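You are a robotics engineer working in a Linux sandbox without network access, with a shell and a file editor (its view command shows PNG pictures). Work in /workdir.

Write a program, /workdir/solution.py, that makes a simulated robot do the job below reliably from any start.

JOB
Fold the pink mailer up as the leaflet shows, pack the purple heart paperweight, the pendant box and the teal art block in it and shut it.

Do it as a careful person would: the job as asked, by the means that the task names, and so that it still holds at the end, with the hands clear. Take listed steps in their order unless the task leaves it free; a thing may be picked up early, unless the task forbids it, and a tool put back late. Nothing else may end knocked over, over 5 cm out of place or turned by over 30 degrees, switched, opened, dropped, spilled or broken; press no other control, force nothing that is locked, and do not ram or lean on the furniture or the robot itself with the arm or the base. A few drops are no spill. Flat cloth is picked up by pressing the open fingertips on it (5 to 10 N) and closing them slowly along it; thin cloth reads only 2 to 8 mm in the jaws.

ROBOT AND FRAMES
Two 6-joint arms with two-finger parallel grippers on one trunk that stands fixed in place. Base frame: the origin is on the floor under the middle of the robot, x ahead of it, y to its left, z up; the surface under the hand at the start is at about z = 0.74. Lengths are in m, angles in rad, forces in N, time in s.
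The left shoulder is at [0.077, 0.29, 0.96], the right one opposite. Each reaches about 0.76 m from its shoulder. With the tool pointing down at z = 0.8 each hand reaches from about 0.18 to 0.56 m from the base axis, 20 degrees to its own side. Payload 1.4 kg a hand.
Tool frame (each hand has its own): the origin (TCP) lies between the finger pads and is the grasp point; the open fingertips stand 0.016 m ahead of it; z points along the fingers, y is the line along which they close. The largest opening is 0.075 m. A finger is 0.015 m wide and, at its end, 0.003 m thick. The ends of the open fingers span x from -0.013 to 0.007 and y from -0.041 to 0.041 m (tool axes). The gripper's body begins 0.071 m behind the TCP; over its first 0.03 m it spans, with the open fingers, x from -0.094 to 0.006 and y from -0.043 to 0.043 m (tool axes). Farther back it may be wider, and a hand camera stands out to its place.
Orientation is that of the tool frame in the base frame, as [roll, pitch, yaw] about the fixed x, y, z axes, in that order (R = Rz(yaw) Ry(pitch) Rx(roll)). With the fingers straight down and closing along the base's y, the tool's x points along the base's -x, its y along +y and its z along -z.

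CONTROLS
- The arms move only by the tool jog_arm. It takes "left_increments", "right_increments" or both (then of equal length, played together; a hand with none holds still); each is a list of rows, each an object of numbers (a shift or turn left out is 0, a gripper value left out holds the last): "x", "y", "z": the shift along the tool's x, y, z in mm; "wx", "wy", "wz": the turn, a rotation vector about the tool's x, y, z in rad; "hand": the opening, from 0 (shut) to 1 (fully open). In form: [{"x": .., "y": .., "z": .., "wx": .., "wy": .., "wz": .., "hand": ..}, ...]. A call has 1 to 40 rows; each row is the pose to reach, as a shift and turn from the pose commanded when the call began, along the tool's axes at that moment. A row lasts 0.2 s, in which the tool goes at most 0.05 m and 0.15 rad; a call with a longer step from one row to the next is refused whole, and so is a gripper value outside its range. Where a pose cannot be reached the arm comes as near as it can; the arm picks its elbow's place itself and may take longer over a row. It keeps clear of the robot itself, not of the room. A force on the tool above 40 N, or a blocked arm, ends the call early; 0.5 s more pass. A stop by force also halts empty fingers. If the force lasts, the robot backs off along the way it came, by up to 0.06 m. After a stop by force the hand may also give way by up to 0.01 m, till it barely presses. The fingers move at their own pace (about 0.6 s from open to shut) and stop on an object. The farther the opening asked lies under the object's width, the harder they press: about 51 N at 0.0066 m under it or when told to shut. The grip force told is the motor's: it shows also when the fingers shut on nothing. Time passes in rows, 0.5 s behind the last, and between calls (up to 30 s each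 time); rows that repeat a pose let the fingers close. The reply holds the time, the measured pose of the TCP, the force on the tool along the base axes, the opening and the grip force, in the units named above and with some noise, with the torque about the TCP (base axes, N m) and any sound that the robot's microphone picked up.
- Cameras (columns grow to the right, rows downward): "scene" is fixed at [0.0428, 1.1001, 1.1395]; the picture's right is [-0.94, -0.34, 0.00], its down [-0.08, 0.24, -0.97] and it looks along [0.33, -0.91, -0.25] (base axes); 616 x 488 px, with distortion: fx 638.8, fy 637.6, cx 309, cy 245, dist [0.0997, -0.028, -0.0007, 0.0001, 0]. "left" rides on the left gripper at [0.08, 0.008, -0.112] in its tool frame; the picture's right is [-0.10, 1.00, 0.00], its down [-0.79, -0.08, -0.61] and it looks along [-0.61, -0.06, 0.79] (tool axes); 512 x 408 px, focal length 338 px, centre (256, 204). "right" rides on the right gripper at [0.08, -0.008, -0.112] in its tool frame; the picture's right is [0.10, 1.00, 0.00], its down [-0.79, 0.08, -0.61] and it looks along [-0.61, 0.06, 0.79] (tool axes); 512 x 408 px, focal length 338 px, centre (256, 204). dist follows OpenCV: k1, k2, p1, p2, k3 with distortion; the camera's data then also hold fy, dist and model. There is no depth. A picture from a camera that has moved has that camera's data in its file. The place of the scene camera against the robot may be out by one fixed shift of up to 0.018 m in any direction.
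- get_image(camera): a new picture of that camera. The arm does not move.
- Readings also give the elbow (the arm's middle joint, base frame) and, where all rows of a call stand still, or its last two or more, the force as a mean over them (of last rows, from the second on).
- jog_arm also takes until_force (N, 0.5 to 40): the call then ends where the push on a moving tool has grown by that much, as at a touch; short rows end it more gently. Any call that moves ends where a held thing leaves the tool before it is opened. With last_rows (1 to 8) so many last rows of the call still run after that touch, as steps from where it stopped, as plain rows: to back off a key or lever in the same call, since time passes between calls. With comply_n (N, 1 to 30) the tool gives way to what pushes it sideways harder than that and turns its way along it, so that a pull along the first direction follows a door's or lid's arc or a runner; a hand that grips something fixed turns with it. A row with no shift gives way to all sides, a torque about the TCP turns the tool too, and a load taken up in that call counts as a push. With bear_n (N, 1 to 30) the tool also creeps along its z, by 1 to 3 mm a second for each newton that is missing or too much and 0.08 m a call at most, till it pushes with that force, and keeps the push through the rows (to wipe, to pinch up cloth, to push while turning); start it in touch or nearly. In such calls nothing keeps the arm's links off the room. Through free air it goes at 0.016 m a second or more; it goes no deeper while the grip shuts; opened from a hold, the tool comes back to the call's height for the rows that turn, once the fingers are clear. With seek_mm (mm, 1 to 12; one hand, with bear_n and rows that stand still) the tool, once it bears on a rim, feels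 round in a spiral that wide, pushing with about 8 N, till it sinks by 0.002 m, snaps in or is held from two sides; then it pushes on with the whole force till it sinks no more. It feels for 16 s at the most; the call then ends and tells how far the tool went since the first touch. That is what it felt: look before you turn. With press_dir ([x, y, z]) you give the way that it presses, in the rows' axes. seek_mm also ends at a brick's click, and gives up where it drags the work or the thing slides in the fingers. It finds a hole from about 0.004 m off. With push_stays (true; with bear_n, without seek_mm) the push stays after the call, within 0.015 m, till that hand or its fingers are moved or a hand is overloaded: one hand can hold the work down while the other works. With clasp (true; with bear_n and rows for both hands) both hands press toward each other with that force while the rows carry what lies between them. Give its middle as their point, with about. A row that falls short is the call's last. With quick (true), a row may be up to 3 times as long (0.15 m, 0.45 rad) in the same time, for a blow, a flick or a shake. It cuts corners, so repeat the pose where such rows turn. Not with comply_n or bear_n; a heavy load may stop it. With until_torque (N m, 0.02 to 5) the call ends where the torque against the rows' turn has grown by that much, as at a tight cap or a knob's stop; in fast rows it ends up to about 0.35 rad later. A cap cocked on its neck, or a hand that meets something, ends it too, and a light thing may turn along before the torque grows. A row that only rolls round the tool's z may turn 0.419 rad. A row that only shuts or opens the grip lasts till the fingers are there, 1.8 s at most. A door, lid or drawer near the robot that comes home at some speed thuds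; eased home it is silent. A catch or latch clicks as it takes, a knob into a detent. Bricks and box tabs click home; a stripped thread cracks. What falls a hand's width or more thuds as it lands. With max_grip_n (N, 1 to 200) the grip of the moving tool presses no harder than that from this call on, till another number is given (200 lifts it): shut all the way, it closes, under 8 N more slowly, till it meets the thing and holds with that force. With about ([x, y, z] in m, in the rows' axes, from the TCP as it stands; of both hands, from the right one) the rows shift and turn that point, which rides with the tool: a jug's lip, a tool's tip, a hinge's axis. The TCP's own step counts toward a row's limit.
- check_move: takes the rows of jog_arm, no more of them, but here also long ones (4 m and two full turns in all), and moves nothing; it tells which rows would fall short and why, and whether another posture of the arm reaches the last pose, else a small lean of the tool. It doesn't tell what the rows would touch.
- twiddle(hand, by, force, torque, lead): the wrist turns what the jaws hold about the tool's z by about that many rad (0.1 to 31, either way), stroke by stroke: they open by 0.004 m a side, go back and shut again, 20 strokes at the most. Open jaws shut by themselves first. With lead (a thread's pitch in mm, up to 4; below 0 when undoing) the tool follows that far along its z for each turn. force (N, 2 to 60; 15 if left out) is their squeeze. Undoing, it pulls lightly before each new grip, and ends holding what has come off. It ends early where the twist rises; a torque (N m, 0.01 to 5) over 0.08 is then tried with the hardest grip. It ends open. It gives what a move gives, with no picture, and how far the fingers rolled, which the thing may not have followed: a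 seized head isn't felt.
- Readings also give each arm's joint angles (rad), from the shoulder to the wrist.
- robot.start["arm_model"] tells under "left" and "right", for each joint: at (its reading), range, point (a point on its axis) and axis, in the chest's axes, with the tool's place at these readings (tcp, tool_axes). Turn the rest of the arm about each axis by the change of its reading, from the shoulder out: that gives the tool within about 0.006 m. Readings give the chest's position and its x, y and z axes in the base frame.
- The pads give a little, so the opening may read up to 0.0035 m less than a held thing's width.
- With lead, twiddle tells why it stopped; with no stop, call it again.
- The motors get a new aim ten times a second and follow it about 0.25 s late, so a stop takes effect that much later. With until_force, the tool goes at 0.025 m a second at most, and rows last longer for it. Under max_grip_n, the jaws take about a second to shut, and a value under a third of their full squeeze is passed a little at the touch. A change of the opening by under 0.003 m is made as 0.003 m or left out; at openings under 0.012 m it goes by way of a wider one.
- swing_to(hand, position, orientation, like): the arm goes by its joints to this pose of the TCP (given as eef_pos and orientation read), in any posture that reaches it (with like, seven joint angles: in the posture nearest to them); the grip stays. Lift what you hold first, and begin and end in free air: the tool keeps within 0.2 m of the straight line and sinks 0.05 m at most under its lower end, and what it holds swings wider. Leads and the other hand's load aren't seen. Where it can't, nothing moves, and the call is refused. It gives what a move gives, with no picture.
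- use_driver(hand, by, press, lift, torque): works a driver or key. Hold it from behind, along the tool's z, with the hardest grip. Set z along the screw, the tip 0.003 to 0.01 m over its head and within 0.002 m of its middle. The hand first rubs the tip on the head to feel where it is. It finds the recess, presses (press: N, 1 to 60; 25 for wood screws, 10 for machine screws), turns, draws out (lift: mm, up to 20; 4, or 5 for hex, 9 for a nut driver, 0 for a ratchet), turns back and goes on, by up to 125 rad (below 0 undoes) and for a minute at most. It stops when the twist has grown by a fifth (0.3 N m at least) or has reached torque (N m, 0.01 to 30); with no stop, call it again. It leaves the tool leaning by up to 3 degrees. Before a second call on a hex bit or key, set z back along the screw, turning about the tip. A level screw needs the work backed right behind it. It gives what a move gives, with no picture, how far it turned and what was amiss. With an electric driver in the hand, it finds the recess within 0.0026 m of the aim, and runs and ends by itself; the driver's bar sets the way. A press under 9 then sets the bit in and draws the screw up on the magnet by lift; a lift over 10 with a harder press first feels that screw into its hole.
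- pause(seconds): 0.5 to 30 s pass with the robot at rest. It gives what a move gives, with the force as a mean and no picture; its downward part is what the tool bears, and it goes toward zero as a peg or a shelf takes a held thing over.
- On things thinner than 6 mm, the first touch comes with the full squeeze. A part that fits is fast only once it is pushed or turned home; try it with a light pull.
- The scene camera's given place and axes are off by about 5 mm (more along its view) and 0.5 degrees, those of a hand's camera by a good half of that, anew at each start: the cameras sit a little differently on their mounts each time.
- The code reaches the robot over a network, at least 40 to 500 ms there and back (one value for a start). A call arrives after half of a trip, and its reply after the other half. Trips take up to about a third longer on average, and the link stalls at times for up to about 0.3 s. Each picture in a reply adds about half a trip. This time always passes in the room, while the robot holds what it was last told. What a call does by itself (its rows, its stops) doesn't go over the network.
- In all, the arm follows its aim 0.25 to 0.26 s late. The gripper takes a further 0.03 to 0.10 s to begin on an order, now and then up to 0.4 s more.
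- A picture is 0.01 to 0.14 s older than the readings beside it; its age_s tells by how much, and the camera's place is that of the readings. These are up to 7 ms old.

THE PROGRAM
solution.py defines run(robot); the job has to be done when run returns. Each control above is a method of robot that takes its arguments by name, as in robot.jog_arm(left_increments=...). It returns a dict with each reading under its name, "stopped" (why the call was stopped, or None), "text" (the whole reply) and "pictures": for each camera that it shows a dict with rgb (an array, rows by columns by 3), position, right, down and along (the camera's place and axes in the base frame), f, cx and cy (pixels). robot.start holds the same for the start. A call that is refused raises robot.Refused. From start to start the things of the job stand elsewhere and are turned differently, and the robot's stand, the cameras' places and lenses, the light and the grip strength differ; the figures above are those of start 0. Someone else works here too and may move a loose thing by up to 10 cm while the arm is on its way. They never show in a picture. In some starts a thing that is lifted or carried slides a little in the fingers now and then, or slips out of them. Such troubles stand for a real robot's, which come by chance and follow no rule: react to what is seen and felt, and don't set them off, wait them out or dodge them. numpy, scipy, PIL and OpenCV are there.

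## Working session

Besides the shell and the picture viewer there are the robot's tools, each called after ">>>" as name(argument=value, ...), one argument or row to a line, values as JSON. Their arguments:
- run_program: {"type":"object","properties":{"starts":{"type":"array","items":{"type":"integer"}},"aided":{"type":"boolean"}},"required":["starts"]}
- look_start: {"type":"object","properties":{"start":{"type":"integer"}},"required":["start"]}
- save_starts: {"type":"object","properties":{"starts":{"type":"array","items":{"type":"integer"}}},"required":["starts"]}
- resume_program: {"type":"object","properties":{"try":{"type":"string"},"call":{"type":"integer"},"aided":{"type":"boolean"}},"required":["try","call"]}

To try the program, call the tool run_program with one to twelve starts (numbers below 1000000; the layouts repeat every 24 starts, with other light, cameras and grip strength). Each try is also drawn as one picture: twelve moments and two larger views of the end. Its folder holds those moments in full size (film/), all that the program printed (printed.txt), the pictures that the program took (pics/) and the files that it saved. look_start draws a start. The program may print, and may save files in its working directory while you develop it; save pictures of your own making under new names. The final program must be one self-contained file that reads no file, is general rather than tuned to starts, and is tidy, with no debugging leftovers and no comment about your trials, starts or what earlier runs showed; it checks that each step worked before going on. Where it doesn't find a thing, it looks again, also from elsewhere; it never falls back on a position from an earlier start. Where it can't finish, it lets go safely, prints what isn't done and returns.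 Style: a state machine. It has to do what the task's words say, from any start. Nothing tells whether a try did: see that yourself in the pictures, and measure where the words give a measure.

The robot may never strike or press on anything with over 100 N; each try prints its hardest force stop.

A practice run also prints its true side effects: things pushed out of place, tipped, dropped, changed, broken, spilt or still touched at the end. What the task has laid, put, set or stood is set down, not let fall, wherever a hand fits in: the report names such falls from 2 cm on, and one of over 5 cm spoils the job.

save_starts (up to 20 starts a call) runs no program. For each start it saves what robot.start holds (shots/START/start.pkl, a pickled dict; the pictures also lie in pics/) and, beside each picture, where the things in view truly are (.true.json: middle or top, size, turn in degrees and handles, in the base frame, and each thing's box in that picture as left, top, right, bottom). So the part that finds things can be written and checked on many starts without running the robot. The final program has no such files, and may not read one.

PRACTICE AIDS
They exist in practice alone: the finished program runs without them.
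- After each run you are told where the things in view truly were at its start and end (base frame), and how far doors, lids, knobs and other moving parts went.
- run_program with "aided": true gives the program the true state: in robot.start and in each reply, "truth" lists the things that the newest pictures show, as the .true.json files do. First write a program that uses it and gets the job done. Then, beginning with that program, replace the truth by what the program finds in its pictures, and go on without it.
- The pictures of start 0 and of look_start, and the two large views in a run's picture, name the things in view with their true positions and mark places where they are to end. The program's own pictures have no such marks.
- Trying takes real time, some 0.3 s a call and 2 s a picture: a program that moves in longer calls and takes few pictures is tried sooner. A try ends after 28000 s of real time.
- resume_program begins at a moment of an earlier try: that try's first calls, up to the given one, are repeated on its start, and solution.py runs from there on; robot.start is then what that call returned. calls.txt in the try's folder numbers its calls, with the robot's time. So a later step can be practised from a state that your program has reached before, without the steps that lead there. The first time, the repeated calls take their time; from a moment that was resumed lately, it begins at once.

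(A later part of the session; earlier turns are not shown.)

>>> run_program(
  starts=[203,220,233,23,304,306,309,311],
  aided=true,
)

```text
start 203: the program ran to its end; ended at 1199 s after 664 calls; force stops 0; side effects: none; picture: runs/090_start203/film.png
truly, at the start (base frame, m): pink mailer middle [0.415, 0.026, 0.741], turned -115.0 degrees; purple heart paperweight middle [0.614, 0.151, 0.748], turned 90.0 degrees; pink mailer inside top [0.418, 0.024, 0.743], turned -115.0 degrees; pendant box middle [0.395, 0.258, 0.748], turned -3.0 degrees; teal art block middle [0.414, -0.31, 0.748], turned -152.0 degrees; pink mailer right front ear middle [0.298, -0.038, 0.741], turned to -0.0 degrees (shut 90.0, open 0.0); pink mailer left front ear middle [0.388, 0.157, 0.741], turned to -0.0 degrees (shut 90.0, open 0.0); pink mailer front wall middle [0.342, 0.06, 0.741], turned to 0.0 degrees (shut 90.0, open 0.0); pink mailer right wall top middle [0.351, -0.11, 0.741], turned to -0.0 degrees (shut 90.0, open 0.0); pink mailer right inner wall middle [0.338, -0.139, 0.741], turned to -0.0 degrees (shut 90.0, open 0.0); pink mailer right outer wall middle [0.365, -0.081, 0.741], turned to -0.0 degrees (shut 90.0, open 0.0); pink mailer left outer wall middle [0.464, 0.132, 0.741], turned to -0.0 degrees (shut 90.0, open 0.0); pink mailer left wall top middle [0.478, 0.162, 0.741], turned to -0.0 degrees (shut 90.0, open 0.0); pink mailer right back ear middle [0.441, -0.105, 0.741], turned to 0.0 degrees (shut 90.0, open 0.0); pink mailer left inner wall middle [0.491, 0.19, 0.741], turned to -0.0 degrees (shut 90.0, open 0.0); pink mailer back wall middle [0.488, -0.008, 0.741], turned to -0.0 degrees (shut 90.0, open 0.0)
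truly, at the end (base frame, m): pendant box middle [0.545, 0.269, 0.748], turned -2.0 degrees; pink mailer left wall top middle [0.421, 0.085, 0.799], turned to 93.7 degrees (shut 90.0, open 0.0); pink mailer right wall top middle [0.419, -0.086, 0.799], turned to 94.8 degrees (shut 90.0, open 0.0); pink mailer left outer wall middle [0.421, 0.088, 0.771], turned to 89.5 degrees (shut 90.0, open 0.0); pink mailer left lid wing middle [0.422, 0.075, 0.776], turned to 93.8 degrees (shut 90.0, open 0.0); pink mailer right outer wall middle [0.418, -0.089, 0.771], turned to 89.5 degrees (shut 90.0, open 0.0); pink mailer right lid wing middle [0.42, -0.076, 0.776], turned to 94.3 degrees (shut 90.0, open 0.0); pink mailer left inner wall middle [0.421, 0.081, 0.771], turned to 85.6 degrees (shut 90.0, open 0.0); pink mailer right inner wall middle [0.419, -0.082, 0.771], turned to 84.5 degrees (shut 90.0, open 0.0); pink mailer lid middle [0.42, 0.0, 0.797], turned to 91.4 degrees (shut 90.0, open 0.0); pink mailer front wall middle [0.368, 0.0, 0.77], turned to 89.2 degrees (shut 90.0, open 0.0); pink mailer tuck flap middle [0.371, 0.0, 0.769], turned to 88.1 degrees (shut 90.0, open 0.0); pink mailer back wall middle [0.471, -0.001, 0.771], turned to 91.2 degrees (shut 90.0, open 0.0); mailer leaflet middle [0.647, -0.448, 0.873], turned -116.0 degrees
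truly, parts that move: pink mailer right front ear turns from 90 (shut) to 0 (open) degrees: -0 at the start, -19.8 to 156.3 on the way, 89.4 at the end; pink mailer left front ear turns from 90 (shut) to 0 (open) degrees: -0 at the start, -19.8 to 158.9 on the way, 89.4 at the end; pink mailer front wall turns from 90 (shut) to 0 (open) degrees: 0 at the start, 0 to 143.4 on the way, 89.2 at the end; pink mailer right wall top turns from 90 (shut) to 0 (open) degrees: -0 at the start, -0.1 to 95.1 on the way, 94.8 at the end; pink mailer right inner wall turns from 90 (shut) to 0 (open) degrees: -0 at the start, -0 to 110 on the way, 84.5 at the end; pink mailer right outer wall turns from 90 (shut) to 0 (open) degrees: -0 at the start, -0 to 90.2 on the way, 89.5 at the end; pink mailer left outer wall turns from 90 (shut) to 0 (open) degrees: -0 at the start, -0.1 to 90.1 on the way, 89.5 at the end; pink mailer left wall top turns from 90 (shut) to 0 (open) degrees: -0 at the start, -0 to 95.1 on the way, 93.7 at the end
STOP 368 pack.carry stopped in row 18 (left hand): the held thing left the tool; the commanded pose is now the
Trying to pack the purple heart paperweight: stopped in row 18 (left hand): the held thing left the tool; the commanded pose is now the measured one
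STOP 403 pack.set_aside.carry stopped in row 19 (left hand): the held thing left the tool; the commanded pose is now the
Trying to pack the purple heart paperweight: stopped in row 19 (left hand): the held thing left the tool; the commanded pose is now the measured one
STOP 459 pack.carry stopped in row 9 (left hand): the held thing left the tool; the commanded pose is now the 
Trying to pack the pendant box: stopped in row 9 (left hand): the held thing left the tool; the commanded pose is now the measured one
The mailer is folded, packed and shut.

start 220: the program ran to its end; ended at 983 s after 539 calls; force stops 0; side effects: none; picture: runs/090_start220/film.png
truly, at the start (base frame, m): pink mailer middle [0.383, -0.062, 0.741], turned -97.0 degrees; purple heart paperweight middle [0.485, 0.204, 0.748], turned 97.0 degrees; pink mailer inside top [0.387, -0.062, 0.743], turned -97.0 degrees; pendant box middle [0.628, 0.203, 0.748], turned -27.0 degrees; teal art block middle [0.348, -0.322, 0.748], turned -87.0 degrees; pink mailer right wall top middle [0.364, -0.21, 0.741], turned to -0.0 degrees (shut 90.0, open 0.0); pink mailer right outer wall middle [0.368, -0.178, 0.741], turned to -0.0 degrees (shut 90.0, open 0.0); pink mailer right inner wall middle [0.36, -0.241, 0.741], turned to -0.0 degrees (shut 90.0, open 0.0); pink mailer right front ear middle [0.291, -0.158, 0.741], turned to -0.0 degrees (shut 90.0, open 0.0); gold paste cup middle [0.31, 0.49, 0.768], turned -40.0 degrees; pink mailer right back ear middle [0.448, -0.178, 0.741], turned to 0.0 degrees (shut 90.0, open 0.0); small riser cup middle [0.31, 0.575, 0.76], turned -90.0 degrees; pink mailer front wall middle [0.303, -0.051, 0.741], turned to 0.0 degrees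 (shut 90.0, open 0.0); small riser cup middle [0.393, 0.49, 0.76], turned -20.0 degrees; pink mailer back wall middle [0.463, -0.072, 0.741], turned to -0.0 degrees (shut 90.0, open 0.0); silver paste cup middle [0.393, 0.575, 0.768], turned 10.0 degrees
truly, at the end (base frame, m): pink mailer right wall top middle [0.412, -0.096, 0.799], turned to 94.8 degrees (shut 90.0, open 0.0); pink mailer left wall top middle [0.423, 0.074, 0.799], turned to 94.0 degrees (shut 90.0, open 0.0); pink mailer right outer wall middle [0.412, -0.1, 0.771], turned to 89.5 degrees (shut 90.0, open 0.0); pink mailer right lid wing middle [0.414, -0.086, 0.776], turned to 97.1 degrees (shut 90.0, open 0.0); pink mailer right inner wall middle [0.412, -0.093, 0.771], turned to 84.5 degrees (shut 90.0, open 0.0); pink mailer left outer wall middle [0.423, 0.077, 0.771], turned to 89.5 degrees (shut 90.0, open 0.0); pink mailer left lid wing middle [0.423, 0.063, 0.776], turned to 97.4 degrees (shut 90.0, open 0.0); pink mailer left inner wall middle [0.423, 0.07, 0.771], turned to 85.3 degrees (shut 90.0, open 0.0); pink mailer lid middle [0.418, -0.011, 0.797], turned to 91.4 degrees (shut 90.0, open 0.0); pink mailer front wall middle [0.366, -0.008, 0.77], turned to 89.2 degrees (shut 90.0, open 0.0); pink mailer tuck flap middle [0.369, -0.008, 0.769], turned to 88.1 degrees (shut 90.0, open 0.0); pink mailer back wall middle [0.468, -0.014, 0.771], turned to 91.2 degrees (shut 90.0, open 0.0); gold paste cup middle [0.31, 0.49, 0.768], turned -40.0 degrees; small riser cup middle [0.393, 0.49, 0.76], turned -20.0 degrees; mailer leaflet middle [0.625, -0.426, 0.873], turned -103.0 degrees; red paste cup middle [0.476, 0.49, 0.768], turned -90.0 degrees
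truly, parts that move: pink mailer right wall top turns from 90 (shut) to 0 (open) degrees: -0 at the start, -0 to 95 on the way, 94.8 at the end; pink mailer right outer wall turns from 90 (shut) to 0 (open) degrees: -0 at the start, -0 to 90.4 on the way, 89.5 at the end; pink mailer right inner wall turns from 90 (shut) to 0 (open) degrees: -0 at the start, -0 to 111.4 on the way, 84.5 at the end; pink mailer right front ear turns from 90 (shut) to 0 (open) degrees: -0 at the start, -21.4 to 158.6 on the way, 89.4 at the end; pink mailer right back ear turns from 90 (shut) to 0 (open) degrees: 0 at the start, -0.1 to 149 on the way, 89.5 at the end; pink mailer front wall turns from 90 (shut) to 0 (open) degrees: 0 at the start, 0 to 144 on the way, 89.2 at the end; pink mailer back wall turns from 90 (shut) to 0 (open) degrees: -0 at the start, -0 to 91.3 on the way, 91.2 at the end; pink mailer right lid wing turns from 90 (shut) to 0 (open) degrees: 0 at the start, 0 to 172 on the way, 97.1 at the end
STOP 104 set_aside.carry stopped in row 15 (right hand): the held thing left the tool; the commanded pose is now th
STOP 105 set_aside.carry.renew.swing stopped (right hand): the held thing left the tool; the commanded pose is now the measured
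Trying to move the teal art block out of the way: stopped in row 15 (right hand): the held thing left the tool; the commanded pose is now the measured one
STOP 376 pack.carry stopped in row 13 (left hand): the held thing left the tool; the commanded pose is now the
Trying to pack the pendant box: stopped in row 13 (left hand): the held thing left the tool; the commanded pose is now the measured one
The mailer is folded, packed and shut.

start 233: the program ran to its end; ended at 1175 s after 539 calls; force stops 0; side effects: none; picture: runs/090_start233/film.png
truly, at the start (base frame, m): pink mailer middle [0.477, -0.018, 0.741], turned -67.0 degrees; purple heart paperweight middle [0.341, 0.23, 0.748], turned 125.0 degrees; pink mailer inside top [0.481, -0.016, 0.743], turned -67.0 degrees; pendant box middle [0.494, 0.246, 0.748], turned 69.0 degrees; teal art block middle [0.332, -0.241, 0.748], turned -54.0 degrees; pink mailer left inner wall middle [0.406, 0.148, 0.741], turned to -0.0 degrees (shut 90.0, open 0.0); pink mailer left wall top middle [0.418, 0.12, 0.741], turned to -0.0 degrees (shut 90.0, open 0.0); pink mailer front wall middle [0.404, -0.05, 0.741], turned to 0.0 degrees (shut 90.0, open 0.0); pink mailer left outer wall middle [0.431, 0.09, 0.741], turned to -0.0 degrees (shut 90.0, open 0.0); pink mailer left front ear middle [0.362, 0.049, 0.741], turned to -0.0 degrees (shut 90.0, open 0.0); pink mailer right front ear middle [0.447, -0.148, 0.741], turned to -0.0 degrees (shut 90.0, open 0.0); pink mailer left back ear middle [0.507, 0.112, 0.741], turned to 0.0 degrees (shut 90.0, open 0.0); pink mailer right outer wall middle [0.524, -0.126, 0.741], turned to -0.0 degrees (shut 90.0, open 0.0); pink mailer right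 wall top middle [0.537, -0.156, 0.741], turned to -0.0 degrees (shut 90.0, open 0.0); pink mailer left lid wing middle [0.585, 0.135, 0.741], turned to 0.0 degrees (shut 90.0, open 0.0); pink mailer right inner wall middle [0.549, -0.185, 0.741], turned to -0.0 degrees (shut 90.0, open 0.0)
truly, at the end (base frame, m): pink mailer left wall top middle [0.426, 0.09, 0.799], turned to 93.2 degrees (shut 90.0, open 0.0); pink mailer right wall top middle [0.415, -0.081, 0.799], turned to 94.8 degrees (shut 90.0, open 0.0); pink mailer left lid wing middle [0.427, 0.079, 0.776], turned to 96.9 degrees (shut 90.0, open 0.0); pink mailer left outer wall middle [0.427, 0.093, 0.771], turned to 89.5 degrees (shut 90.0, open 0.0); pink mailer left inner wall middle [0.426, 0.086, 0.771], turned to 86.1 degrees (shut 90.0, open 0.0); pink mailer right outer wall middle [0.415, -0.084, 0.771], turned to 89.5 degrees (shut 90.0, open 0.0); pink mailer right lid wing middle [0.417, -0.07, 0.776], turned to 96.8 degrees (shut 90.0, open 0.0); pink mailer right inner wall middle [0.415, -0.077, 0.771], turned to 84.4 degrees (shut 90.0, open 0.0); pink mailer lid middle [0.421, 0.004, 0.797], turned to 91.4 degrees (shut 90.0, open 0.0); pink mailer front wall middle [0.369, 0.008, 0.77], turned to 89.2 degrees (shut 90.0, open 0.0); pink mailer tuck flap middle [0.372, 0.008, 0.769], turned to 88.1 degrees (shut 90.0, open 0.0); pink mailer back wall middle [0.471, 0.001, 0.771], turned to 91.2 degrees (shut 90.0, open 0.0); gold paste cup middle [0.36, 0.44, 0.768], turned -40.0 degrees; small riser cup middle [0.443, 0.44, 0.76], turned -20.0 degrees; red paste cup middle [0.526, 0.44, 0.768], turned -90.0 degrees; mailer leaflet middle [0.554, -0.525, 0.873], turned -120.0 degrees
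truly, parts that move: pink mailer left inner wall turns from 90 (shut) to 0 (open) degrees: -0 at the start, -0 to 111.8 on the way, 86.1 at the end; pink mailer left wall top turns from 90 (shut) to 0 (open) degrees: -0 at the start, -0 to 95.1 on the way, 93.2 at the end; pink mailer front wall turns from 90 (shut) to 0 (open) degrees: 0 at the start, 0 to 144 on the way, 89.2 at the end; pink mailer left outer wall turns from 90 (shut) to 0 (open) degrees: -0 at the start, -0.1 to 90.4 on the way, 89.5 at the end; pink mailer left front ear turns from 90 (shut) to 0 (open) degrees: -0 at the start, -21.4 to 156.9 on the way, 89.4 at the end; pink mailer right front ear turns from 90 (shut) to 0 (open) degrees: -0 at the start, -21.4 to 158.1 on the way, 89.4 at the end; pink mailer left back ear turns from 90 (shut) to 0 (open) degrees: 0 at the start, -0.1 to 168.2 on the way, 89.5 at the end; pink mailer right outer wall turns from 90 (shut) to 0 (open) degrees: -0 at the start, -0.1 to 90.3 on the way, 89.5 at the end
The mailer is folded, packed and shut.

start 23: the program ran to its end; ended at 1175 s after 565 calls; force stops 1, the hardest at 40 N; side effects: none; picture: runs/090_start23/film.png
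truly, at the start (base frame, m): pink mailer middle [0.396, -0.119, 0.741], turned -106.0 degrees; purple heart paperweight middle [0.417, 0.199, 0.748], turned -88.0 degrees; pink mailer inside top [0.399, -0.121, 0.743], turned -106.0 degrees; pendant box middle [0.552, 0.044, 0.748], turned -87.0 degrees; teal art block middle [0.433, -0.371, 0.748], turned -26.0 degrees; pink mailer right outer wall middle [0.363, -0.232, 0.741], turned to -0.0 degrees (shut 90.0, open 0.0); pink mailer right front ear middle [0.29, -0.2, 0.741], turned to -0.0 degrees (shut 90.0, open 0.0); pink mailer right wall top middle [0.354, -0.263, 0.741], turned to -0.0 degrees (shut 90.0, open 0.0); pink mailer front wall middle [0.319, -0.097, 0.741], turned to 0.0 degrees (shut 90.0, open 0.0); pink mailer right inner wall middle [0.345, -0.293, 0.741], turned to -0.0 degrees (shut 90.0, open 0.0); pink mailer right back ear middle [0.441, -0.245, 0.741], turned to 0.0 degrees (shut 90.0, open 0.0); pink mailer back wall middle [0.473, -0.142, 0.741], turned to -0.0 degrees (shut 90.0, open 0.0); pink mailer left front ear middle [0.35, 0.006, 0.741], turned to -0.0 degrees (shut 90.0, open 0.0); pink mailer right lid wing middle [0.522, -0.258, 0.741], turned to 0.0 degrees (shut 90.0, open 0.0); pink mailer left outer wall middle [0.428, -0.007, 0.741], turned to -0.0 degrees (shut 90.0, open 0.0); pink mailer left wall top middle [0.438, 0.024, 0.741], turned to -0.0 degrees (shut 90.0, open 0.0)
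truly, at the end (base frame, m): pink mailer left wall top middle [0.446, 0.083, 0.799], turned to 92.0 degrees (shut 90.0, open 0.0); pink mailer right wall top middle [0.434, -0.086, 0.799], turned to 94.8 degrees (shut 90.0, open 0.0); pink mailer left lid wing middle [0.447, 0.072, 0.776], turned to 99.5 degrees (shut 90.0, open 0.0); pink mailer left outer wall middle [0.447, 0.087, 0.771], turned to 89.5 degrees (shut 90.0, open 0.0); pink mailer left inner wall middle [0.446, 0.08, 0.771], turned to 87.3 degrees (shut 90.0, open 0.0); pink mailer right outer wall middle [0.434, -0.09, 0.771], turned to 89.5 degrees (shut 90.0, open 0.0); pink mailer right lid wing middle [0.436, -0.075, 0.776], turned to 99.1 degrees (shut 90.0, open 0.0); pink mailer right inner wall middle [0.434, -0.083, 0.771], turned to 84.4 degrees (shut 90.0, open 0.0); pink mailer lid middle [0.441, -0.002, 0.797], turned to 91.5 degrees (shut 90.0, open 0.0); pink mailer front wall middle [0.388, 0.002, 0.77], turned to 89.3 degrees (shut 90.0, open 0.0); pink mailer tuck flap middle [0.391, 0.002, 0.769], turned to 88.1 degrees (shut 90.0, open 0.0); pink mailer back wall middle [0.491, -0.005, 0.771], turned to 91.2 degrees (shut 90.0, open 0.0); gold paste cup middle [0.41, 0.39, 0.768], turned -40.0 degrees; small riser cup middle [0.493, 0.39, 0.76], turned -20.0 degrees; red paste cup middle [0.576, 0.39, 0.768], turned -90.0 degrees; small riser cup middle [0.41, 0.475, 0.76], turned -90.0 degrees
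truly, parts that move: pink mailer right outer wall turns from 90 (shut) to 0 (open) degrees: -0 at the start, -0 to 90.4 on the way, 89.5 at the end; pink mailer right front ear turns from 90 (shut) to 0 (open) degrees: -0 at the start, -22 to 158.4 on the way, 89.4 at the end; pink mailer right wall top turns from 90 (shut) to 0 (open) degrees: -0 at the start, -0 to 95.3 on the way, 94.8 at the end; pink mailer front wall turns from 90 (shut) to 0 (open) degrees: 0 at the start, 0 to 144.3 on the way, 89.3 at the end; pink mailer right inner wall turns from 90 (shut) to 0 (open) degrees: -0 at the start, -0 to 110.4 on the way, 84.4 at the end; pink mailer right back ear turns from 90 (shut) to 0 (open) degrees: 0 at the start, -0.1 to 151.4 on the way, 89.4 at the end; pink mailer back wall turns from 90 (shut) to 0 (open) degrees: -0 at the start, -0 to 91.3 on the way, 91.2 at the end; pink mailer left front ear turns from 90 (shut) to 0 (open) degrees: -0 at the start, -22 to 157.7 on the way, 89.4 at the end
STOP 149 front_wall.stand_up.pry stopped in row 4 (right hand): the force on the tool passed its limit at 40 N (the reading
Trying to stand the front wall up: stopped in row 4 (right hand): the force on the tool passed its limit at 40 N (the readings are from after the stop); the commanded pose is now the measured one
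STOP 528 shut stopped in row 27 (left hand): the held thing left the tool; the commanded pose is now the
Trying to tuck the lid in: the lid jams
The mailer is folded, packed and shut.

start 304: the program ran to its end; ended at 981 s after 501 calls; force stops 0; side effects: none; picture: runs/090_start304/film.png
truly, at the start (base frame, m): pink mailer middle [0.476, -0.124, 0.741], turned -84.0 degrees; purple heart paperweight middle [0.306, 0.204, 0.748], turned 0.0 degrees; pink mailer inside top [0.48, -0.123, 0.743], turned -84.0 degrees; pendant box middle [0.616, 0.105, 0.748], turned -48.0 degrees; teal art block middle [0.392, -0.353, 0.748], turned 131.0 degrees; pink mailer right front ear middle [0.408, -0.239, 0.741], turned to -0.0 degrees (shut 90.0, open 0.0); pink mailer right outer wall middle [0.488, -0.24, 0.741], turned to -0.0 degrees (shut 90.0, open 0.0); pink mailer front wall middle [0.396, -0.132, 0.741], turned to 0.0 degrees (shut 90.0, open 0.0); pink mailer right wall top middle [0.491, -0.273, 0.741], turned to -0.0 degrees (shut 90.0, open 0.0); pink mailer right inner wall middle [0.495, -0.304, 0.741], turned to -0.0 degrees (shut 90.0, open 0.0); pink mailer right back ear middle [0.566, -0.222, 0.741], turned to 0.0 degrees (shut 90.0, open 0.0); pink mailer left front ear middle [0.386, -0.025, 0.741], turned to -0.0 degrees (shut 90.0, open 0.0); pink mailer back wall middle [0.556, -0.115, 0.741], turned to -0.0 degrees (shut 90.0, open 0.0); pink mailer left inner wall middle [0.457, 0.057, 0.741], turned to -0.0 degrees (shut 90.0, open 0.0); pink mailer left wall top middle [0.461, 0.026, 0.741], turned to -0.0 degrees (shut 90.0, open 0.0); pink mailer left outer wall middle [0.464, -0.007, 0.741], turned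 to -0.0 degrees (shut 90.0, open 0.0)
truly, at the end (base frame, m): pink mailer left wall top middle [0.429, 0.081, 0.799], turned to 93.5 degrees (shut 90.0, open 0.0); pink mailer right wall top middle [0.423, -0.089, 0.799], turned to 94.8 degrees (shut 90.0, open 0.0); pink mailer left lid wing middle [0.429, 0.071, 0.776], turned to 95.6 degrees (shut 90.0, open 0.0); pink mailer left outer wall middle [0.429, 0.085, 0.771], turned to 89.5 degrees (shut 90.0, open 0.0); pink mailer left inner wall middle [0.429, 0.077, 0.771], turned to 85.8 degrees (shut 90.0, open 0.0); pink mailer right outer wall middle [0.423, -0.092, 0.771], turned to 89.5 degrees (shut 90.0, open 0.0); pink mailer right lid wing middle [0.424, -0.079, 0.776], turned to 95.0 degrees (shut 90.0, open 0.0); pink mailer right inner wall middle [0.423, -0.085, 0.771], turned to 84.5 degrees (shut 90.0, open 0.0); pink mailer lid middle [0.426, -0.004, 0.797], turned to 91.5 degrees (shut 90.0, open 0.0); pink mailer front wall middle [0.374, -0.002, 0.77], turned to 89.2 degrees (shut 90.0, open 0.0); pink mailer tuck flap middle [0.377, -0.002, 0.769], turned to 88.1 degrees (shut 90.0, open 0.0); pink mailer back wall middle [0.477, -0.006, 0.771], turned to 91.2 degrees (shut 90.0, open 0.0); gold paste cup middle [0.36, 0.44, 0.768], turned -40.0 degrees; small riser cup middle [0.443, 0.44, 0.76], turned -20.0 degrees; red paste cup middle [0.526, 0.44, 0.768], turned -90.0 degrees; small riser cup middle [0.36, 0.525, 0.76], turned -90.0 degrees
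truly, parts that move: pink mailer right front ear turns from 90 (shut) to 0 (open) degrees: -0 at the start, -20.8 to 158.2 on the way, 89.4 at the end; pink mailer right outer wall turns from 90 (shut) to 0 (open) degrees: -0 at the start, -0 to 90.3 on the way, 89.5 at the end; pink mailer front wall turns from 90 (shut) to 0 (open) degrees: 0 at the start, 0 to 143.8 on the way, 89.2 at the end; pink mailer right wall top turns from 90 (shut) to 0 (open) degrees: -0 at the start, -0 to 95.2 on the way, 94.8 at the end; pink mailer right inner wall turns from 90 (shut) to 0 (open) degrees: -0 at the start, -0 to 110 on the way, 84.5 at the end; pink mailer right back ear turns from 90 (shut) to 0 (open) degrees: 0 at the start, -0.1 to 150.4 on the way, 89.4 at the end; pink mailer left front ear turns from 90 (shut) to 0 (open) degrees: -0 at the start, -20.8 to 158.1 on the way, 89.4 at the end; pink mailer back wall turns from 90 (shut) to 0 (open) degrees: -0 at the start, -0 to 91.3 on the way, 91.2 at the end
The mailer is folded, packed and shut.

start 306: the program ran to its end; ended at 923 s after 498 calls; force stops 0; side effects: none; picture: runs/090_start306/film.png
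truly, at the start (base frame, m): pink mailer middle [0.418, -0.032, 0.741], turned -69.0 degrees; purple heart paperweight middle [0.47, 0.277, 0.748], turned -135.0 degrees; pink mailer inside top [0.421, -0.031, 0.743], turned -69.0 degrees; pendant box middle [0.597, 0.21, 0.748], turned -45.0 degrees; teal art block middle [0.446, -0.336, 0.748], turned -27.0 degrees; pink mailer left inner wall middle [0.352, 0.136, 0.741], turned to -0.0 degrees (shut 90.0, open 0.0); pink mailer left wall top middle [0.363, 0.107, 0.741], turned to -0.0 degrees (shut 90.0, open 0.0); pink mailer left front ear middle [0.305, 0.039, 0.741], turned to -0.0 degrees (shut 90.0, open 0.0); pink mailer left outer wall middle [0.375, 0.077, 0.741], turned to -0.0 degrees (shut 90.0, open 0.0); pink mailer left back ear middle [0.452, 0.096, 0.741], turned to 0.0 degrees (shut 90.0, open 0.0); pink mailer front wall middle [0.343, -0.062, 0.741], turned to 0.0 degrees (shut 90.0, open 0.0); pink mailer right front ear middle [0.383, -0.161, 0.741], turned to -0.0 degrees (shut 90.0, open 0.0); pink mailer right outer wall middle [0.461, -0.142, 0.741], turned to -0.0 degrees (shut 90.0, open 0.0); pink mailer back wall middle [0.493, -0.003, 0.741], turned to -0.0 degrees (shut 90.0, open 0.0); pink mailer right wall top middle [0.473, -0.172, 0.741], turned to -0.0 degrees (shut 90.0, open 0.0); pink mailer left lid wing middle [0.531, 0.117, 0.741], turned to 0.0 degrees (shut 90.0, open 0.0)
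truly, at the end (base frame, m): pink mailer left wall top middle [0.422, 0.085, 0.799], turned to 93.9 degrees (shut 90.0, open 0.0); pink mailer right wall top middle [0.423, -0.086, 0.799], turned to 93.7 degrees (shut 90.0, open 0.0); pink mailer left outer wall middle [0.422, 0.088, 0.771], turned to 89.5 degrees (shut 90.0, open 0.0); pink mailer left lid wing middle [0.423, 0.074, 0.776], turned to 97.0 degrees (shut 90.0, open 0.0); pink mailer left inner wall middle [0.422, 0.081, 0.771], turned to 85.3 degrees (shut 90.0, open 0.0); pink mailer right outer wall middle [0.423, -0.089, 0.771], turned to 89.5 degrees (shut 90.0, open 0.0); pink mailer right lid wing middle [0.424, -0.075, 0.776], turned to 96.8 degrees (shut 90.0, open 0.0); pink mailer right inner wall middle [0.423, -0.082, 0.771], turned to 85.6 degrees (shut 90.0, open 0.0); pink mailer lid middle [0.423, 0.0, 0.797], turned to 91.4 degrees (shut 90.0, open 0.0); pink mailer front wall middle [0.371, -0.001, 0.77], turned to 89.2 degrees (shut 90.0, open 0.0); pink mailer tuck flap middle [0.374, -0.001, 0.769], turned to 88.1 degrees (shut 90.0, open 0.0); pink mailer back wall middle [0.474, 0.0, 0.771], turned to 91.2 degrees (shut 90.0, open 0.0); mailer leaflet middle [0.645, -0.478, 0.873], turned -103.0 degrees
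truly, parts that move: pink mailer left inner wall turns from 90 (shut) to 0 (open) degrees: -0 at the start, -0 to 110.7 on the way, 85.3 at the end; pink mailer left wall top turns from 90 (shut) to 0 (open) degrees: -0 at the start, -0 to 95.2 on the way, 93.9 at the end; pink mailer left front ear turns from 90 (shut) to 0 (open) degrees: -0 at the start, -21.3 to 157.2 on the way, 89.4 at the end; pink mailer left outer wall turns from 90 (shut) to 0 (open) degrees: -0 at the start, -0 to 90.4 on the way, 89.5 at the end; pink mailer left back ear turns from 90 (shut) to 0 (open) degrees: 0 at the start, -0.1 to 165.8 on the way, 89.5 at the end; pink mailer front wall turns from 90 (shut) to 0 (open) degrees: 0 at the start, 0 to 144 on the way, 89.2 at the end; pink mailer right front ear turns from 90 (shut) to 0 (open) degrees: -0 at the start, -21.3 to 157.6 on the way, 89.4 at the end; pink mailer right outer wall turns from 90 (shut) to 0 (open) degrees: -0 at the start, -0.1 to 90.4 on the way, 89.5 at the end
STOP 284 lock_side.side_wall.seat stopped in row 5 (right hand): the force on the tool changed by as much as was asked; the 
The mailer is folded, packed and shut.

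start 309: the program ran to its end; ended at 1025 s after 492 calls; force stops 0; side effects: none; picture: runs/090_start309/film.png
truly, at the start (base frame, m): pink mailer middle [0.424, -0.103, 0.741], turned -85.0 degrees; purple heart paperweight middle [0.331, 0.224, 0.748], turned -52.0 degrees; pink mailer inside top [0.428, -0.103, 0.743], turned -85.0 degrees; pendant box middle [0.499, 0.125, 0.748], turned 123.0 degrees; teal art block middle [0.415, -0.444, 0.748], turned -122.0 degrees; pink mailer right front ear middle [0.355, -0.218, 0.741], turned to -0.0 degrees (shut 90.0, open 0.0); pink mailer right wall top middle [0.438, -0.253, 0.741], turned to -0.0 degrees (shut 90.0, open 0.0); pink mailer right inner wall middle [0.441, -0.284, 0.741], turned to -0.0 degrees (shut 90.0, open 0.0); pink mailer right outer wall middle [0.435, -0.22, 0.741], turned to -0.0 degrees (shut 90.0, open 0.0); pink mailer right back ear middle [0.513, -0.203, 0.741], turned to 0.0 degrees (shut 90.0, open 0.0); pink mailer front wall middle [0.344, -0.111, 0.741], turned to 0.0 degrees (shut 90.0, open 0.0); pink mailer left front ear middle [0.335, -0.004, 0.741], turned to -0.0 degrees (shut 90.0, open 0.0); pink mailer left inner wall middle [0.407, 0.077, 0.741], turned to -0.0 degrees (shut 90.0, open 0.0); pink mailer left wall top middle [0.41, 0.046, 0.741], turned to -0.0 degrees (shut 90.0, open 0.0); pink mailer back wall middle [0.504, -0.096, 0.741], turned to -0.0 degrees (shut 90.0, open 0.0); pink mailer left outer wall middle [0.413, 0.014, 0.741], turned to -0.0 degrees (shut 90.0, open 0.0)
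truly, at the end (base frame, m): pink mailer right wall top middle [0.416, -0.096, 0.799], turned to 94.9 degrees (shut 90.0, open 0.0); pink mailer left wall top middle [0.419, 0.074, 0.799], turned to 94.1 degrees (shut 90.0, open 0.0); pink mailer right outer wall middle [0.415, -0.099, 0.771], turned to 89.5 degrees (shut 90.0, open 0.0); pink mailer right lid wing middle [0.417, -0.086, 0.776], turned to 96.2 degrees (shut 90.0, open 0.0); pink mailer left outer wall middle [0.419, 0.078, 0.771], turned to 89.5 degrees (shut 90.0, open 0.0); pink mailer left lid wing middle [0.42, 0.064, 0.776], turned to 96.2 degrees (shut 90.0, open 0.0); pink mailer right inner wall middle [0.416, -0.092, 0.771], turned to 84.4 degrees (shut 90.0, open 0.0); pink mailer left inner wall middle [0.419, 0.07, 0.771], turned to 85.1 degrees (shut 90.0, open 0.0); pink mailer lid middle [0.418, -0.011, 0.797], turned to 91.4 degrees (shut 90.0, open 0.0); pink mailer front wall middle [0.366, -0.01, 0.77], turned to 89.2 degrees (shut 90.0, open 0.0); pink mailer tuck flap middle [0.369, -0.01, 0.769], turned to 88.1 degrees (shut 90.0, open 0.0); pink mailer back wall middle [0.468, -0.012, 0.771], turned to 91.2 degrees (shut 90.0, open 0.0); gold paste cup middle [0.36, 0.44, 0.768], turned -40.0 degrees; small riser cup middle [0.443, 0.44, 0.76], turned -20.0 degrees; red paste cup middle [0.526, 0.44, 0.768], turned -90.0 degrees; small riser cup middle [0.36, 0.525, 0.76], turned -90.0 degrees
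truly, parts that move: pink mailer right front ear turns from 90 (shut) to 0 (open) degrees: -0 at the start, -22.8 to 152.4 on the way, 89.4 at the end; pink mailer right wall top turns from 90 (shut) to 0 (open) degrees: -0 at the start, -0 to 95.2 on the way, 94.9 at the end; pink mailer right inner wall turns from 90 (shut) to 0 (open) degrees: -0 at the start, -0 to 111 on the way, 84.4 at the end; pink mailer right outer wall turns from 90 (shut) to 0 (open) degrees: -0 at the start, -0 to 90.2 on the way, 89.5 at the end; pink mailer right back ear turns from 90 (shut) to 0 (open) degrees: 0 at the start, 0 to 148.7 on the way, 89.5 at the end; pink mailer front wall turns from 90 (shut) to 0 (open) degrees: 0 at the start, 0 to 144.5 on the way, 89.2 at the end; pink mailer left front ear turns from 90 (shut) to 0 (open) degrees: -0 at the start, -22.8 to 159.9 on the way, 89.4 at the end; pink mailer left inner wall turns from 90 (shut) to 0 (open) degrees: -0 at the start, -0 to 110.5 on the way, 85.1 at the end
The mailer is folded, packed and shut.

start 311: the program ran to its end; ended at 1047 s after 555 calls; force stops 0; side effects: none; picture: runs/090_start311/film.png
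truly, at the start (base frame, m): pink mailer middle [0.396, -0.119, 0.741], turned -106.0 degrees; purple heart paperweight middle [0.417, 0.199, 0.748], turned -88.0 degrees; pink mailer inside top [0.399, -0.121, 0.743], turned -106.0 degrees; pendant box middle [0.552, 0.044, 0.748], turned -87.0 degrees; teal art block middle [0.433, -0.371, 0.748], turned -26.0 degrees; pink mailer right outer wall middle [0.363, -0.232, 0.741], turned to -0.0 degrees (shut 90.0, open 0.0); pink mailer right front ear middle [0.29, -0.2, 0.741], turned to -0.0 degrees (shut 90.0, open 0.0); pink mailer right wall top middle [0.354, -0.263, 0.741], turned to -0.0 degrees (shut 90.0, open 0.0); pink mailer front wall middle [0.319, -0.097, 0.741], turned to 0.0 degrees (shut 90.0, open 0.0); pink mailer left front ear middle [0.35, 0.006, 0.741], turned to -0.0 degrees (shut 90.0, open 0.0); pink mailer right inner wall middle [0.345, -0.293, 0.741], turned to -0.0 degrees (shut 90.0, open 0.0); pink mailer right back ear middle [0.441, -0.245, 0.741], turned to 0.0 degrees (shut 90.0, open 0.0); pink mailer left inner wall middle [0.446, 0.055, 0.741], turned to -0.0 degrees (shut 90.0, open 0.0); pink mailer back wall middle [0.473, -0.142, 0.741], turned to -0.0 degrees (shut 90.0, open 0.0); pink mailer left wall top middle [0.438, 0.024, 0.741], turned to -0.0 degrees (shut 90.0, open 0.0); pink mailer left outer wall middle [0.428, -0.007, 0.741], turned to -0.0 degrees (shut 90.0, open 0.0)
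truly, at the end (base frame, m): pink mailer right wall top middle [0.421, -0.098, 0.799], turned to 94.8 degrees (shut 90.0, open 0.0); pink mailer left wall top middle [0.438, 0.072, 0.799], turned to 93.9 degrees (shut 90.0, open 0.0); pink mailer right outer wall middle [0.42, -0.101, 0.771], turned to 89.5 degrees (shut 90.0, open 0.0); pink mailer right lid wing middle [0.423, -0.087, 0.776], turned to 97.4 degrees (shut 90.0, open 0.0); pink mailer right inner wall middle [0.421, -0.094, 0.771], turned to 84.5 degrees (shut 90.0, open 0.0); pink mailer left outer wall middle [0.439, 0.075, 0.771], turned to 89.5 degrees (shut 90.0, open 0.0); pink mailer left lid wing middle [0.438, 0.06, 0.776], turned to 98.5 degrees (shut 90.0, open 0.0); pink mailer left inner wall middle [0.438, 0.068, 0.771], turned to 85.4 degrees (shut 90.0, open 0.0); pink mailer lid middle [0.43, -0.013, 0.797], turned to 91.5 degrees (shut 90.0, open 0.0); pink mailer front wall middle [0.378, -0.008, 0.77], turned to 89.3 degrees (shut 90.0, open 0.0); pink mailer tuck flap middle [0.381, -0.008, 0.769], turned to 88.0 degrees (shut 90.0, open 0.0); pink mailer back wall middle [0.48, -0.018, 0.771], turned to 91.2 degrees (shut 90.0, open 0.0); small riser cup middle [0.493, 0.39, 0.76], turned -20.0 degrees; red paste cup middle [0.576, 0.39, 0.768], turned -90.0 degrees; alcohol dropper middle [0.659, 0.39, 0.789], turned -90.0 degrees
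truly, parts that move: pink mailer right outer wall turns from 90 (shut) to 0 (open) degrees: -0 at the start, -0 to 90.4 on the way, 89.5 at the end; pink mailer right front ear turns from 90 (shut) to 0 (open) degrees: -0 at the start, -21.5 to 158.2 on the way, 89.4 at the end; pink mailer right wall top turns from 90 (shut) to 0 (open) degrees: -0 at the start, -0 to 95.2 on the way, 94.8 at the end; pink mailer front wall turns from 90 (shut) to 0 (open) degrees: 0 at the start, 0 to 144 on the way, 89.3 at the end; pink mailer left front ear turns from 90 (shut) to 0 (open) degrees: -0 at the start, -21.5 to 159 on the way, 89.4 at the end; pink mailer right inner wall turns from 90 (shut) to 0 (open) degrees: -0 at the start, -0 to 111.1 on the way, 84.5 at the end; pink mailer right back ear turns from 90 (shut) to 0 (open) degrees: 0 at the start, -0.1 to 149.3 on the way, 89.5 at the end; pink mailer left inner wall turns from 90 (shut) to 0 (open) degrees: -0 at the start, -0 to 110.5 on the way, 85.4 at the end
Trying to move the pendant box out of the way: the pendant box is not between the fingers
The mailer is folded, packed and shut.
```

```bash
cd /workdir && grep -h ^SEQ runs/090_*/trace.txt; grep -E "BELIEF|MARK|HELD" runs/090_start203/trace.txt | tail -42 | cut -c1-260; cat s/items.py
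```

```text
SEQ find_mailer find_things_to_pack move_heart move_pendant move_teal slide_mailer front left_back_ear back right_back_ear right_front_ear left_front_ear roll_right_side roll_left_side pack_heart slide_mailer pack_heart find_things_to_pack pack_heart pack_pendant find_things_to_pack slide_pendant_clear_ofs find_things_to_pack pack_teal find_things_to_pack right_wing left_wing tuck_flap tuck_lid press_lid_home
SEQ find_mailer find_things_to_pack move_heart move_teal find_things_to_pack slide_mailer front left_back_ear back right_back_ear right_front_ear left_front_ear roll_right_side roll_left_side pack_heart find_things_to_pack pack_pendant pack_pendant pack_teal find_things_to_pack right_wing left_wing tuck_flap tuck_lid press_lid_home
SEQ find_mailer find_things_to_pack move_heart move_pendant slide_mailer slide_mailer front front left_back_ear back right_back_ear right_front_ear left_front_ear roll_right_side roll_left_side pack_heart pack_pendant pack_pendant pack_teal find_things_to_pack right_wing left_wing tuck_flap tuck_lid tuck_lid press_lid_home
SEQ find_mailer find_things_to_pack move_heart move_pendant move_teal slide_mailer slide_mailer front left_back_ear back right_back_ear right_front_ear left_front_ear roll_right_side roll_left_side pack_heart pack_pendant pack_teal find_things_to_pack right_wing left_wing tuck_flap tuck_lid press_lid_home
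SEQ find_mailer find_things_to_pack move_pendant move_teal slide_mailer slide_mailer front left_back_ear back right_back_ear right_front_ear left_front_ear roll_right_side roll_left_side pack_heart pack_pendant pack_teal find_things_to_pack right_wing left_wing tuck_flap tuck_lid press_lid_home
SEQ find_mailer find_things_to_pack move_heart move_teal slide_mailer front left_back_ear back right_back_ear right_front_ear left_front_ear roll_right_side roll_left_side pack_heart pack_pendant pack_teal find_things_to_pack right_wing left_wing tuck_flap tuck_lid press_lid_home
SEQ find_mailer find_things_to_pack move_heart move_pendant slide_mailer front left_back_ear back right_back_ear right_front_ear left_front_ear roll_right_side roll_left_side pack_heart pack_pendant pack_teal find_things_to_pack right_wing left_wing tuck_flap tuck_lid press_lid_home
SEQ find_mailer find_things_to_pack move_heart move_pendant find_things_to_pack move_pendant slide_mailer front front left_back_ear back right_back_ear right_front_ear left_front_ear roll_right_side roll_left_side pack_heart pack_pendant pack_teal find_things_to_pack right_wing left_wing tuck_flap tuck_lid press_lid_home
MARK roll_left_side1 331
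      # BELIEF [429.   6. -96.] topR=82 innerR=98 front earL=84 tip=0 [[511, 291, -178], [600, 262, -95], [411, -371, -10]] cpu 3
MARK pack_heart1 357
      # HELD purp tilt 24 corr [ 0.8  0.  -0.8]
      # BELIEF [429.   7. -95.] topR=82 innerR=98 front earL=84 tip=0 [[401, 136, 172], [600, 262, -95], [411, -371, -10]] cpu 1
MARK slide_mailer2 380
      # BELIEF [418.  -8. -90.] topR=82 innerR=98 front earL=84 tip=0 [[400, 135, 170], [600, 262, -95], [411, -371, -10]] cpu 1
MARK pack_heart2 392
      # HELD purp tilt 52 corr [-0.2 -1.3 -0.4]
      # BELIEF [419.  -8. -90.] topR=82 innerR=98 front earL=84 tip=0 [None, [600, 262, -95], [411, -371, -10]] cpu 1
MARK find_things_to_pack2 415
      # BELIEF [418.  -7. -90.] topR=82 innerR=98 front earL=84 tip=0 [[400, 214, -108], [600, 262, -95], [411, -371, -10]] cpu 1
MARK pack_heart3 425
      # HELD purp tilt 24 corr [ 0.2 -0.1 -0.2]
      # HELD placed {'purp': [-38, -17, 11, 0]}
      # BELIEF [418.  -7. -90.] topR=82 innerR=98 front earL=84 tip=0 [[400, 37, 45, 'P'], [600, 262, -95], [411, -371, -10]] cpu 1
MARK pack_pendant1 448
      # HELD pend tilt 45 corr [ 2.  -0.2 -0.9]
      # BELIEF [418.  -6. -90.] topR=82 innerR=98 front earL=84 tip=0 [[400, 37, 45, 'P'], None, [411, -371, -10]] cpu 1
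MARK find_things_to_pack3 472
      # BELIEF [418.  -6. -90.] topR=82 innerR=98 front earL=84 tip=0 [[400, 37, 45, 'P'], [393, 33, 42, 'P'], [411, -371, -10]] cpu 1
MARK slide_pendant_clear_ofs1 482
      # BELIEF [421.  -8. -90.] topR=82 innerR=98 front earL=84 tip=0 [[400, 37, 45, 'P'], None, [411, -371, -10]] cpu 1
MARK find_things_to_pack4 494
      # BELIEF [421.  -9. -91.] topR=82 innerR=98 front earL=84 tip=0 [[400, 37, 45, 'P'], [551, 264, -92], [411, -369, 76]] cpu 2
MARK pack_teal1 524
      # HELD teal tilt 20 corr [-1.3  0.3  1.5]
      # HELD placed {'purp': [-37, 7, 11, 0], 'teal': [27, -20, 11, 0]}
      # BELIEF [422.  -9. -90.] topR=82 innerR=98 front earL=84 tip=0 [[400, 37, 45, 'P'], [551, 264, -92], None] cpu 1
MARK find_things_to_pack5 547
      # BELIEF [422.  -8. -91.] topR=82 innerR=98 front earL=84 tip=0 [[400, 37, 45, 'P'], [551, 264, -90], [399, -40, -4, 'P']] cpu 2
MARK right_wing1 577
      # BELIEF [421.  -9. -91.] topR=82 innerR=98 wingR=99 front earL=84 tip=0 [[400, 37, 45, 'P'], [551, 264, -90], [399, -40, -4, 'P']] cpu 4
MARK left_wing1 600
      # BELIEF [421.  -9. -91.] topR=82 innerR=98 wingR=100 front earL=84 wingL=95 tip=0 [[400, 37, 45, 'P'], [551, 264, -90], [399, -40, -4, 'P']] cpu 3
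MARK tuck_flap1 623
      # BELIEF [421.  -9. -92.] tuck=64 topR=82 innerR=98 wingR=103 front earL=84 wingL=94 tip=0 [[400, 37, 45, 'P'], [551, 264, -90], [399, -40, -4, 'P']] cpu 3
MARK tuck_lid1 641
      # BELIEF [422.  -6. -91.] tuck=82 topR=82 innerR=98 wingR=103 front earL=84 tip=0 [[400, 37, 45, 'P'], [551, 264, -90], [399, -40, -4, 'P']] cpu 4
MARK press_lid_home1 655
      # BELIEF [423.  -5. -91.] topR=82 innerR=98 wingR=103 front earL=84 tip=0 [[400, 37, 45, 'P'], [551, 264, -90], [399, -40, -4, 'P']] cpu 3
MARK end 664


def rectangle(half_x, half_y, y=0.):
    return mm(*[(a * half_x, y + b * half_y) for a in (1, -1) for b in (1, -1)])


def half_heart(order):
    """The square of the heart with one of its lobes."""
    turns = np.linspace(-90, 90, 9) * DEG
    return mm((-24, -24), (-24, 8), *(np.c_[np.cos(turns), np.sin(turns)] * 16 + [8, -8]))[:, ::order]


def ring(inner, outer):
    distance = np.hypot(*np.mgrid[-12:13, -12:13]) * CELL
    kernel = ((distance >= inner) & (distance <= outer)).astype('f4')
    return kernel / kernel.sum()


Grasp = namedtuple('Grasp', 'pose width heading tilt')
Slot = namedtuple('Slot', 'x y tilt slide')


def prism(outline, height):
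    return np.array([(*corner, z) for corner in outline for z in (0, height)])


class Item:
    """A thing to be packed: a flat prism of convex parts, known by its colour. Its origin is under its middle."""
    HEIGHT = .016
    ON_EDGE = [prism(rectangle(23, 8), .04)]

    def __init__(self, name, parts, colour, size, slot, waist=0.):
        self.name, self.colour, self.size, self.slot, self.waist = name, colour, mm(*size), slot, waist
        self.parts = [prism(part, self.HEIGHT) for part in parts]
        self.frame, self.packed, self.on_edge, self.crowding, self.tried = None, False, False, np.zeros(3), []

    @property
    def corners(self):
        return apply(self.frame, np.vstack(self.parts))

    def grasps(self, tilts):
        """The ways to take it across two opposite sides, in its own frame."""
        for heading in (X, Y, -X, -Y):
            closing = np.cross(UP, heading)
            for tilt in tilts:
                point = np.clip(self.waist * heading.sum() + .002, -.006, .004) * heading + .004 * UP
                yield Grasp(hand_pose(point, lean(heading, tilt), closing), np.abs(closing[:2]) @ self.size, heading, tilt)

    def evidence(self, view):
        """For each pixel: 1 where it has this thing's colour, -1 where it shows table or card."""
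        mine = self.colour(view) * 1.
        _, patches, stats, _ = cv2.connectedComponentsWithStats(cv2.morphologyEx(view.pink.astype('u1'), cv2.MORPH_OPEN, np.ones((4, 4))))
        card = (patches > 0) & (stats[patches, cv2.CC_STAT_AREA] > 3000)
        streaks = np.where(cv2.morphologyEx((mine > 0).astype('u1'), cv2.MORPH_CLOSE, np.ones((13, 13))), .8, -.3)
        evidence = np.where((view.blue | card) & (mine < 1), -1, np.where(mine > 0, 1, streaks))
        return cv2.GaussianBlur(evidence.astype('f4'), (0, 0), 1.2) * view.free()

    def seen_in(self, view, mailer, parts):
        """How clearly the view shows this thing in this shape (0 to 1), and its pose there."""
        walls = shows_walls(view, mailer)
        evidence = self.evidence(view)
        mine, ground = (view.from_above(image, self.HEIGHT) for image in (self.colour(view) * (evidence > 0) * ~walls, (evidence < -.6) | walls))
        alone = cv2.filter2D(mine, -1, ring(0, .018)) * cv2.filter2D(ground, -1, ring(.04, .055))
        guesses = [] if self.frame is None else [place_of(self.frame)]
        guesses += [(*GRID.reshape(-1, 3)[alone.argmax(), :2], yaw * DEG) for yaw in range(0, 360, 30) if alone.max() > .24]
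        if not guesses:
            return 0., None
        cover = outline_sum(view, evidence * ~walls, parts)
        level = shift(THICK * UP * on_floor([*guesses[-1][:2], TABLE], mailer))

        def placed(state):
            return level @ on_table(state['x'] / 1000, state['y'] / 1000, state['yaw'] * DEG)

        def score(state):
            return cover(placed(state))[0]

        steps = [{'x': 1}, {'y': 1}, {'yaw': 2}, {'x': .7, 'y': .7}, {'x': .7, 'y': -.7}]
        seeds = [climb(score, dict(x=x * 1000, y=y * 1000, yaw=yaw / DEG), steps[:3], (4, 2)) for x, y, yaw in guesses]
        T = placed(max((climb(score, seed, steps, (2, 1, .5)) for seed in sorted(seeds, key=score)[-4:]), key=score))
        total, area = cover(T)
        return total / (area + 100), T

    def still_there(self, view):
        total, area = outline_sum(view, self.evidence(view), self.parts)(self.frame)
        return total > .15 * area

    def find(self, views, mailer, least, on_edge=False):
        """Note where this thing lies or stands, if one of the views shows it clearly enough."""
        clearness, T = max((self.seen_in(view, mailer, self.ON_EDGE if on_edge else self.parts) for view in views), key=lambda seen: seen[0])
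        if clearness > least:
            self.frame, self.packed, self.on_edge = T, mailer.is_box and on_floor(T[:3, 3], mailer), on_edge
            self.crowding = crowding(apply(inv(mailer.frame), self.corners)) * self.packed
        return bool(clearness > least)


def outline_sum(view, evidence, parts):
    """A function that sums the evidence in the outline of these parts at a pose, and tells the outline's area."""
    to_camera = inv(view.camera())

    def summed(T):
        corners = [view.pixels(apply(to_camera @ T, part)).clip(-2000, 2000) for part in parts]
        low = np.clip(np.vstack(corners).min(0), 0, np.array(evidence.shape[::-1]) - 1).astype(int)
        high = np.maximum(np.vstack(corners).max(0).astype(int) + 2, low + 1)
        patch = evidence[low[1]:high[1], low[0]:high[0]]
        outline = np.zeros(patch.shape, 'u1')
        for part in corners:
            cv2.fillConvexPoly(outline, cv2.convexHull(((part - low) * 16).astype('i4')), 1, shift=4)
        return patch[outline > 0].sum(), cv2.contourArea(cv2.convexHull(np.vstack(corners).astype('f4')))
    return summed


def on_floor(point, mailer):
    return bool((np.abs(apply(inv(mailer.frame), point)[:2]) < [HALF_X, HALF_Y]).all())


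def crowding(corners):
    """The shift that takes a packed thing out of the room which the wings and the tuck flap need."""
    x, y, _ = corners.T
    need = np.array([max(-.07 - x.min(), 0) - max(x.max() - .07, 0), max(-.048 - y.min(), 0), 0])
    return need + .008 * np.sign(need)


def shows_walls(view, mailer):
    """The pixels that show a raised panel of the mailer."""
    poses = mailer.poses()
    raised = [False] + [apply(T, slab.mean(0))[2] > TABLE + .012 for T, slab in zip(poses, SLABS)]
    return np.array(raised)[Sketch(view, 1).draw(poses)]


def purple(view):
    return (view.yellow < -.18) & (view.red > .05) & (view.red + view.yellow < .4)


def red_on_black(view):
    black = (view.bright < .4 * np.percentile(view.bright, 75)) & ~view.blue & (view.red > -.1)
    return np.maximum((view.red > .75) & (view.yellow < .2), .3 * (black | (view.red > .5) & (view.yellow < .25)))


def teal(view):
    return (view.red < -.36) & (view.yellow > -.12)


def make_items():
    return [Item('purple heart paperweight', [half_heart(1), half_heart(-1)], purple, (48, 48), Slot(-32, -14, 24, 0), -.008),
            Item('pendant box', [rectangle(27.5, 22.5)], red_on_black, (55, 45), Slot(24, 25, 45, 7)),
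            Item('teal art block', [rectangle(22.5, 22.5)], teal, (45, 45), Slot(27, -21.5, 20, 4))]
```

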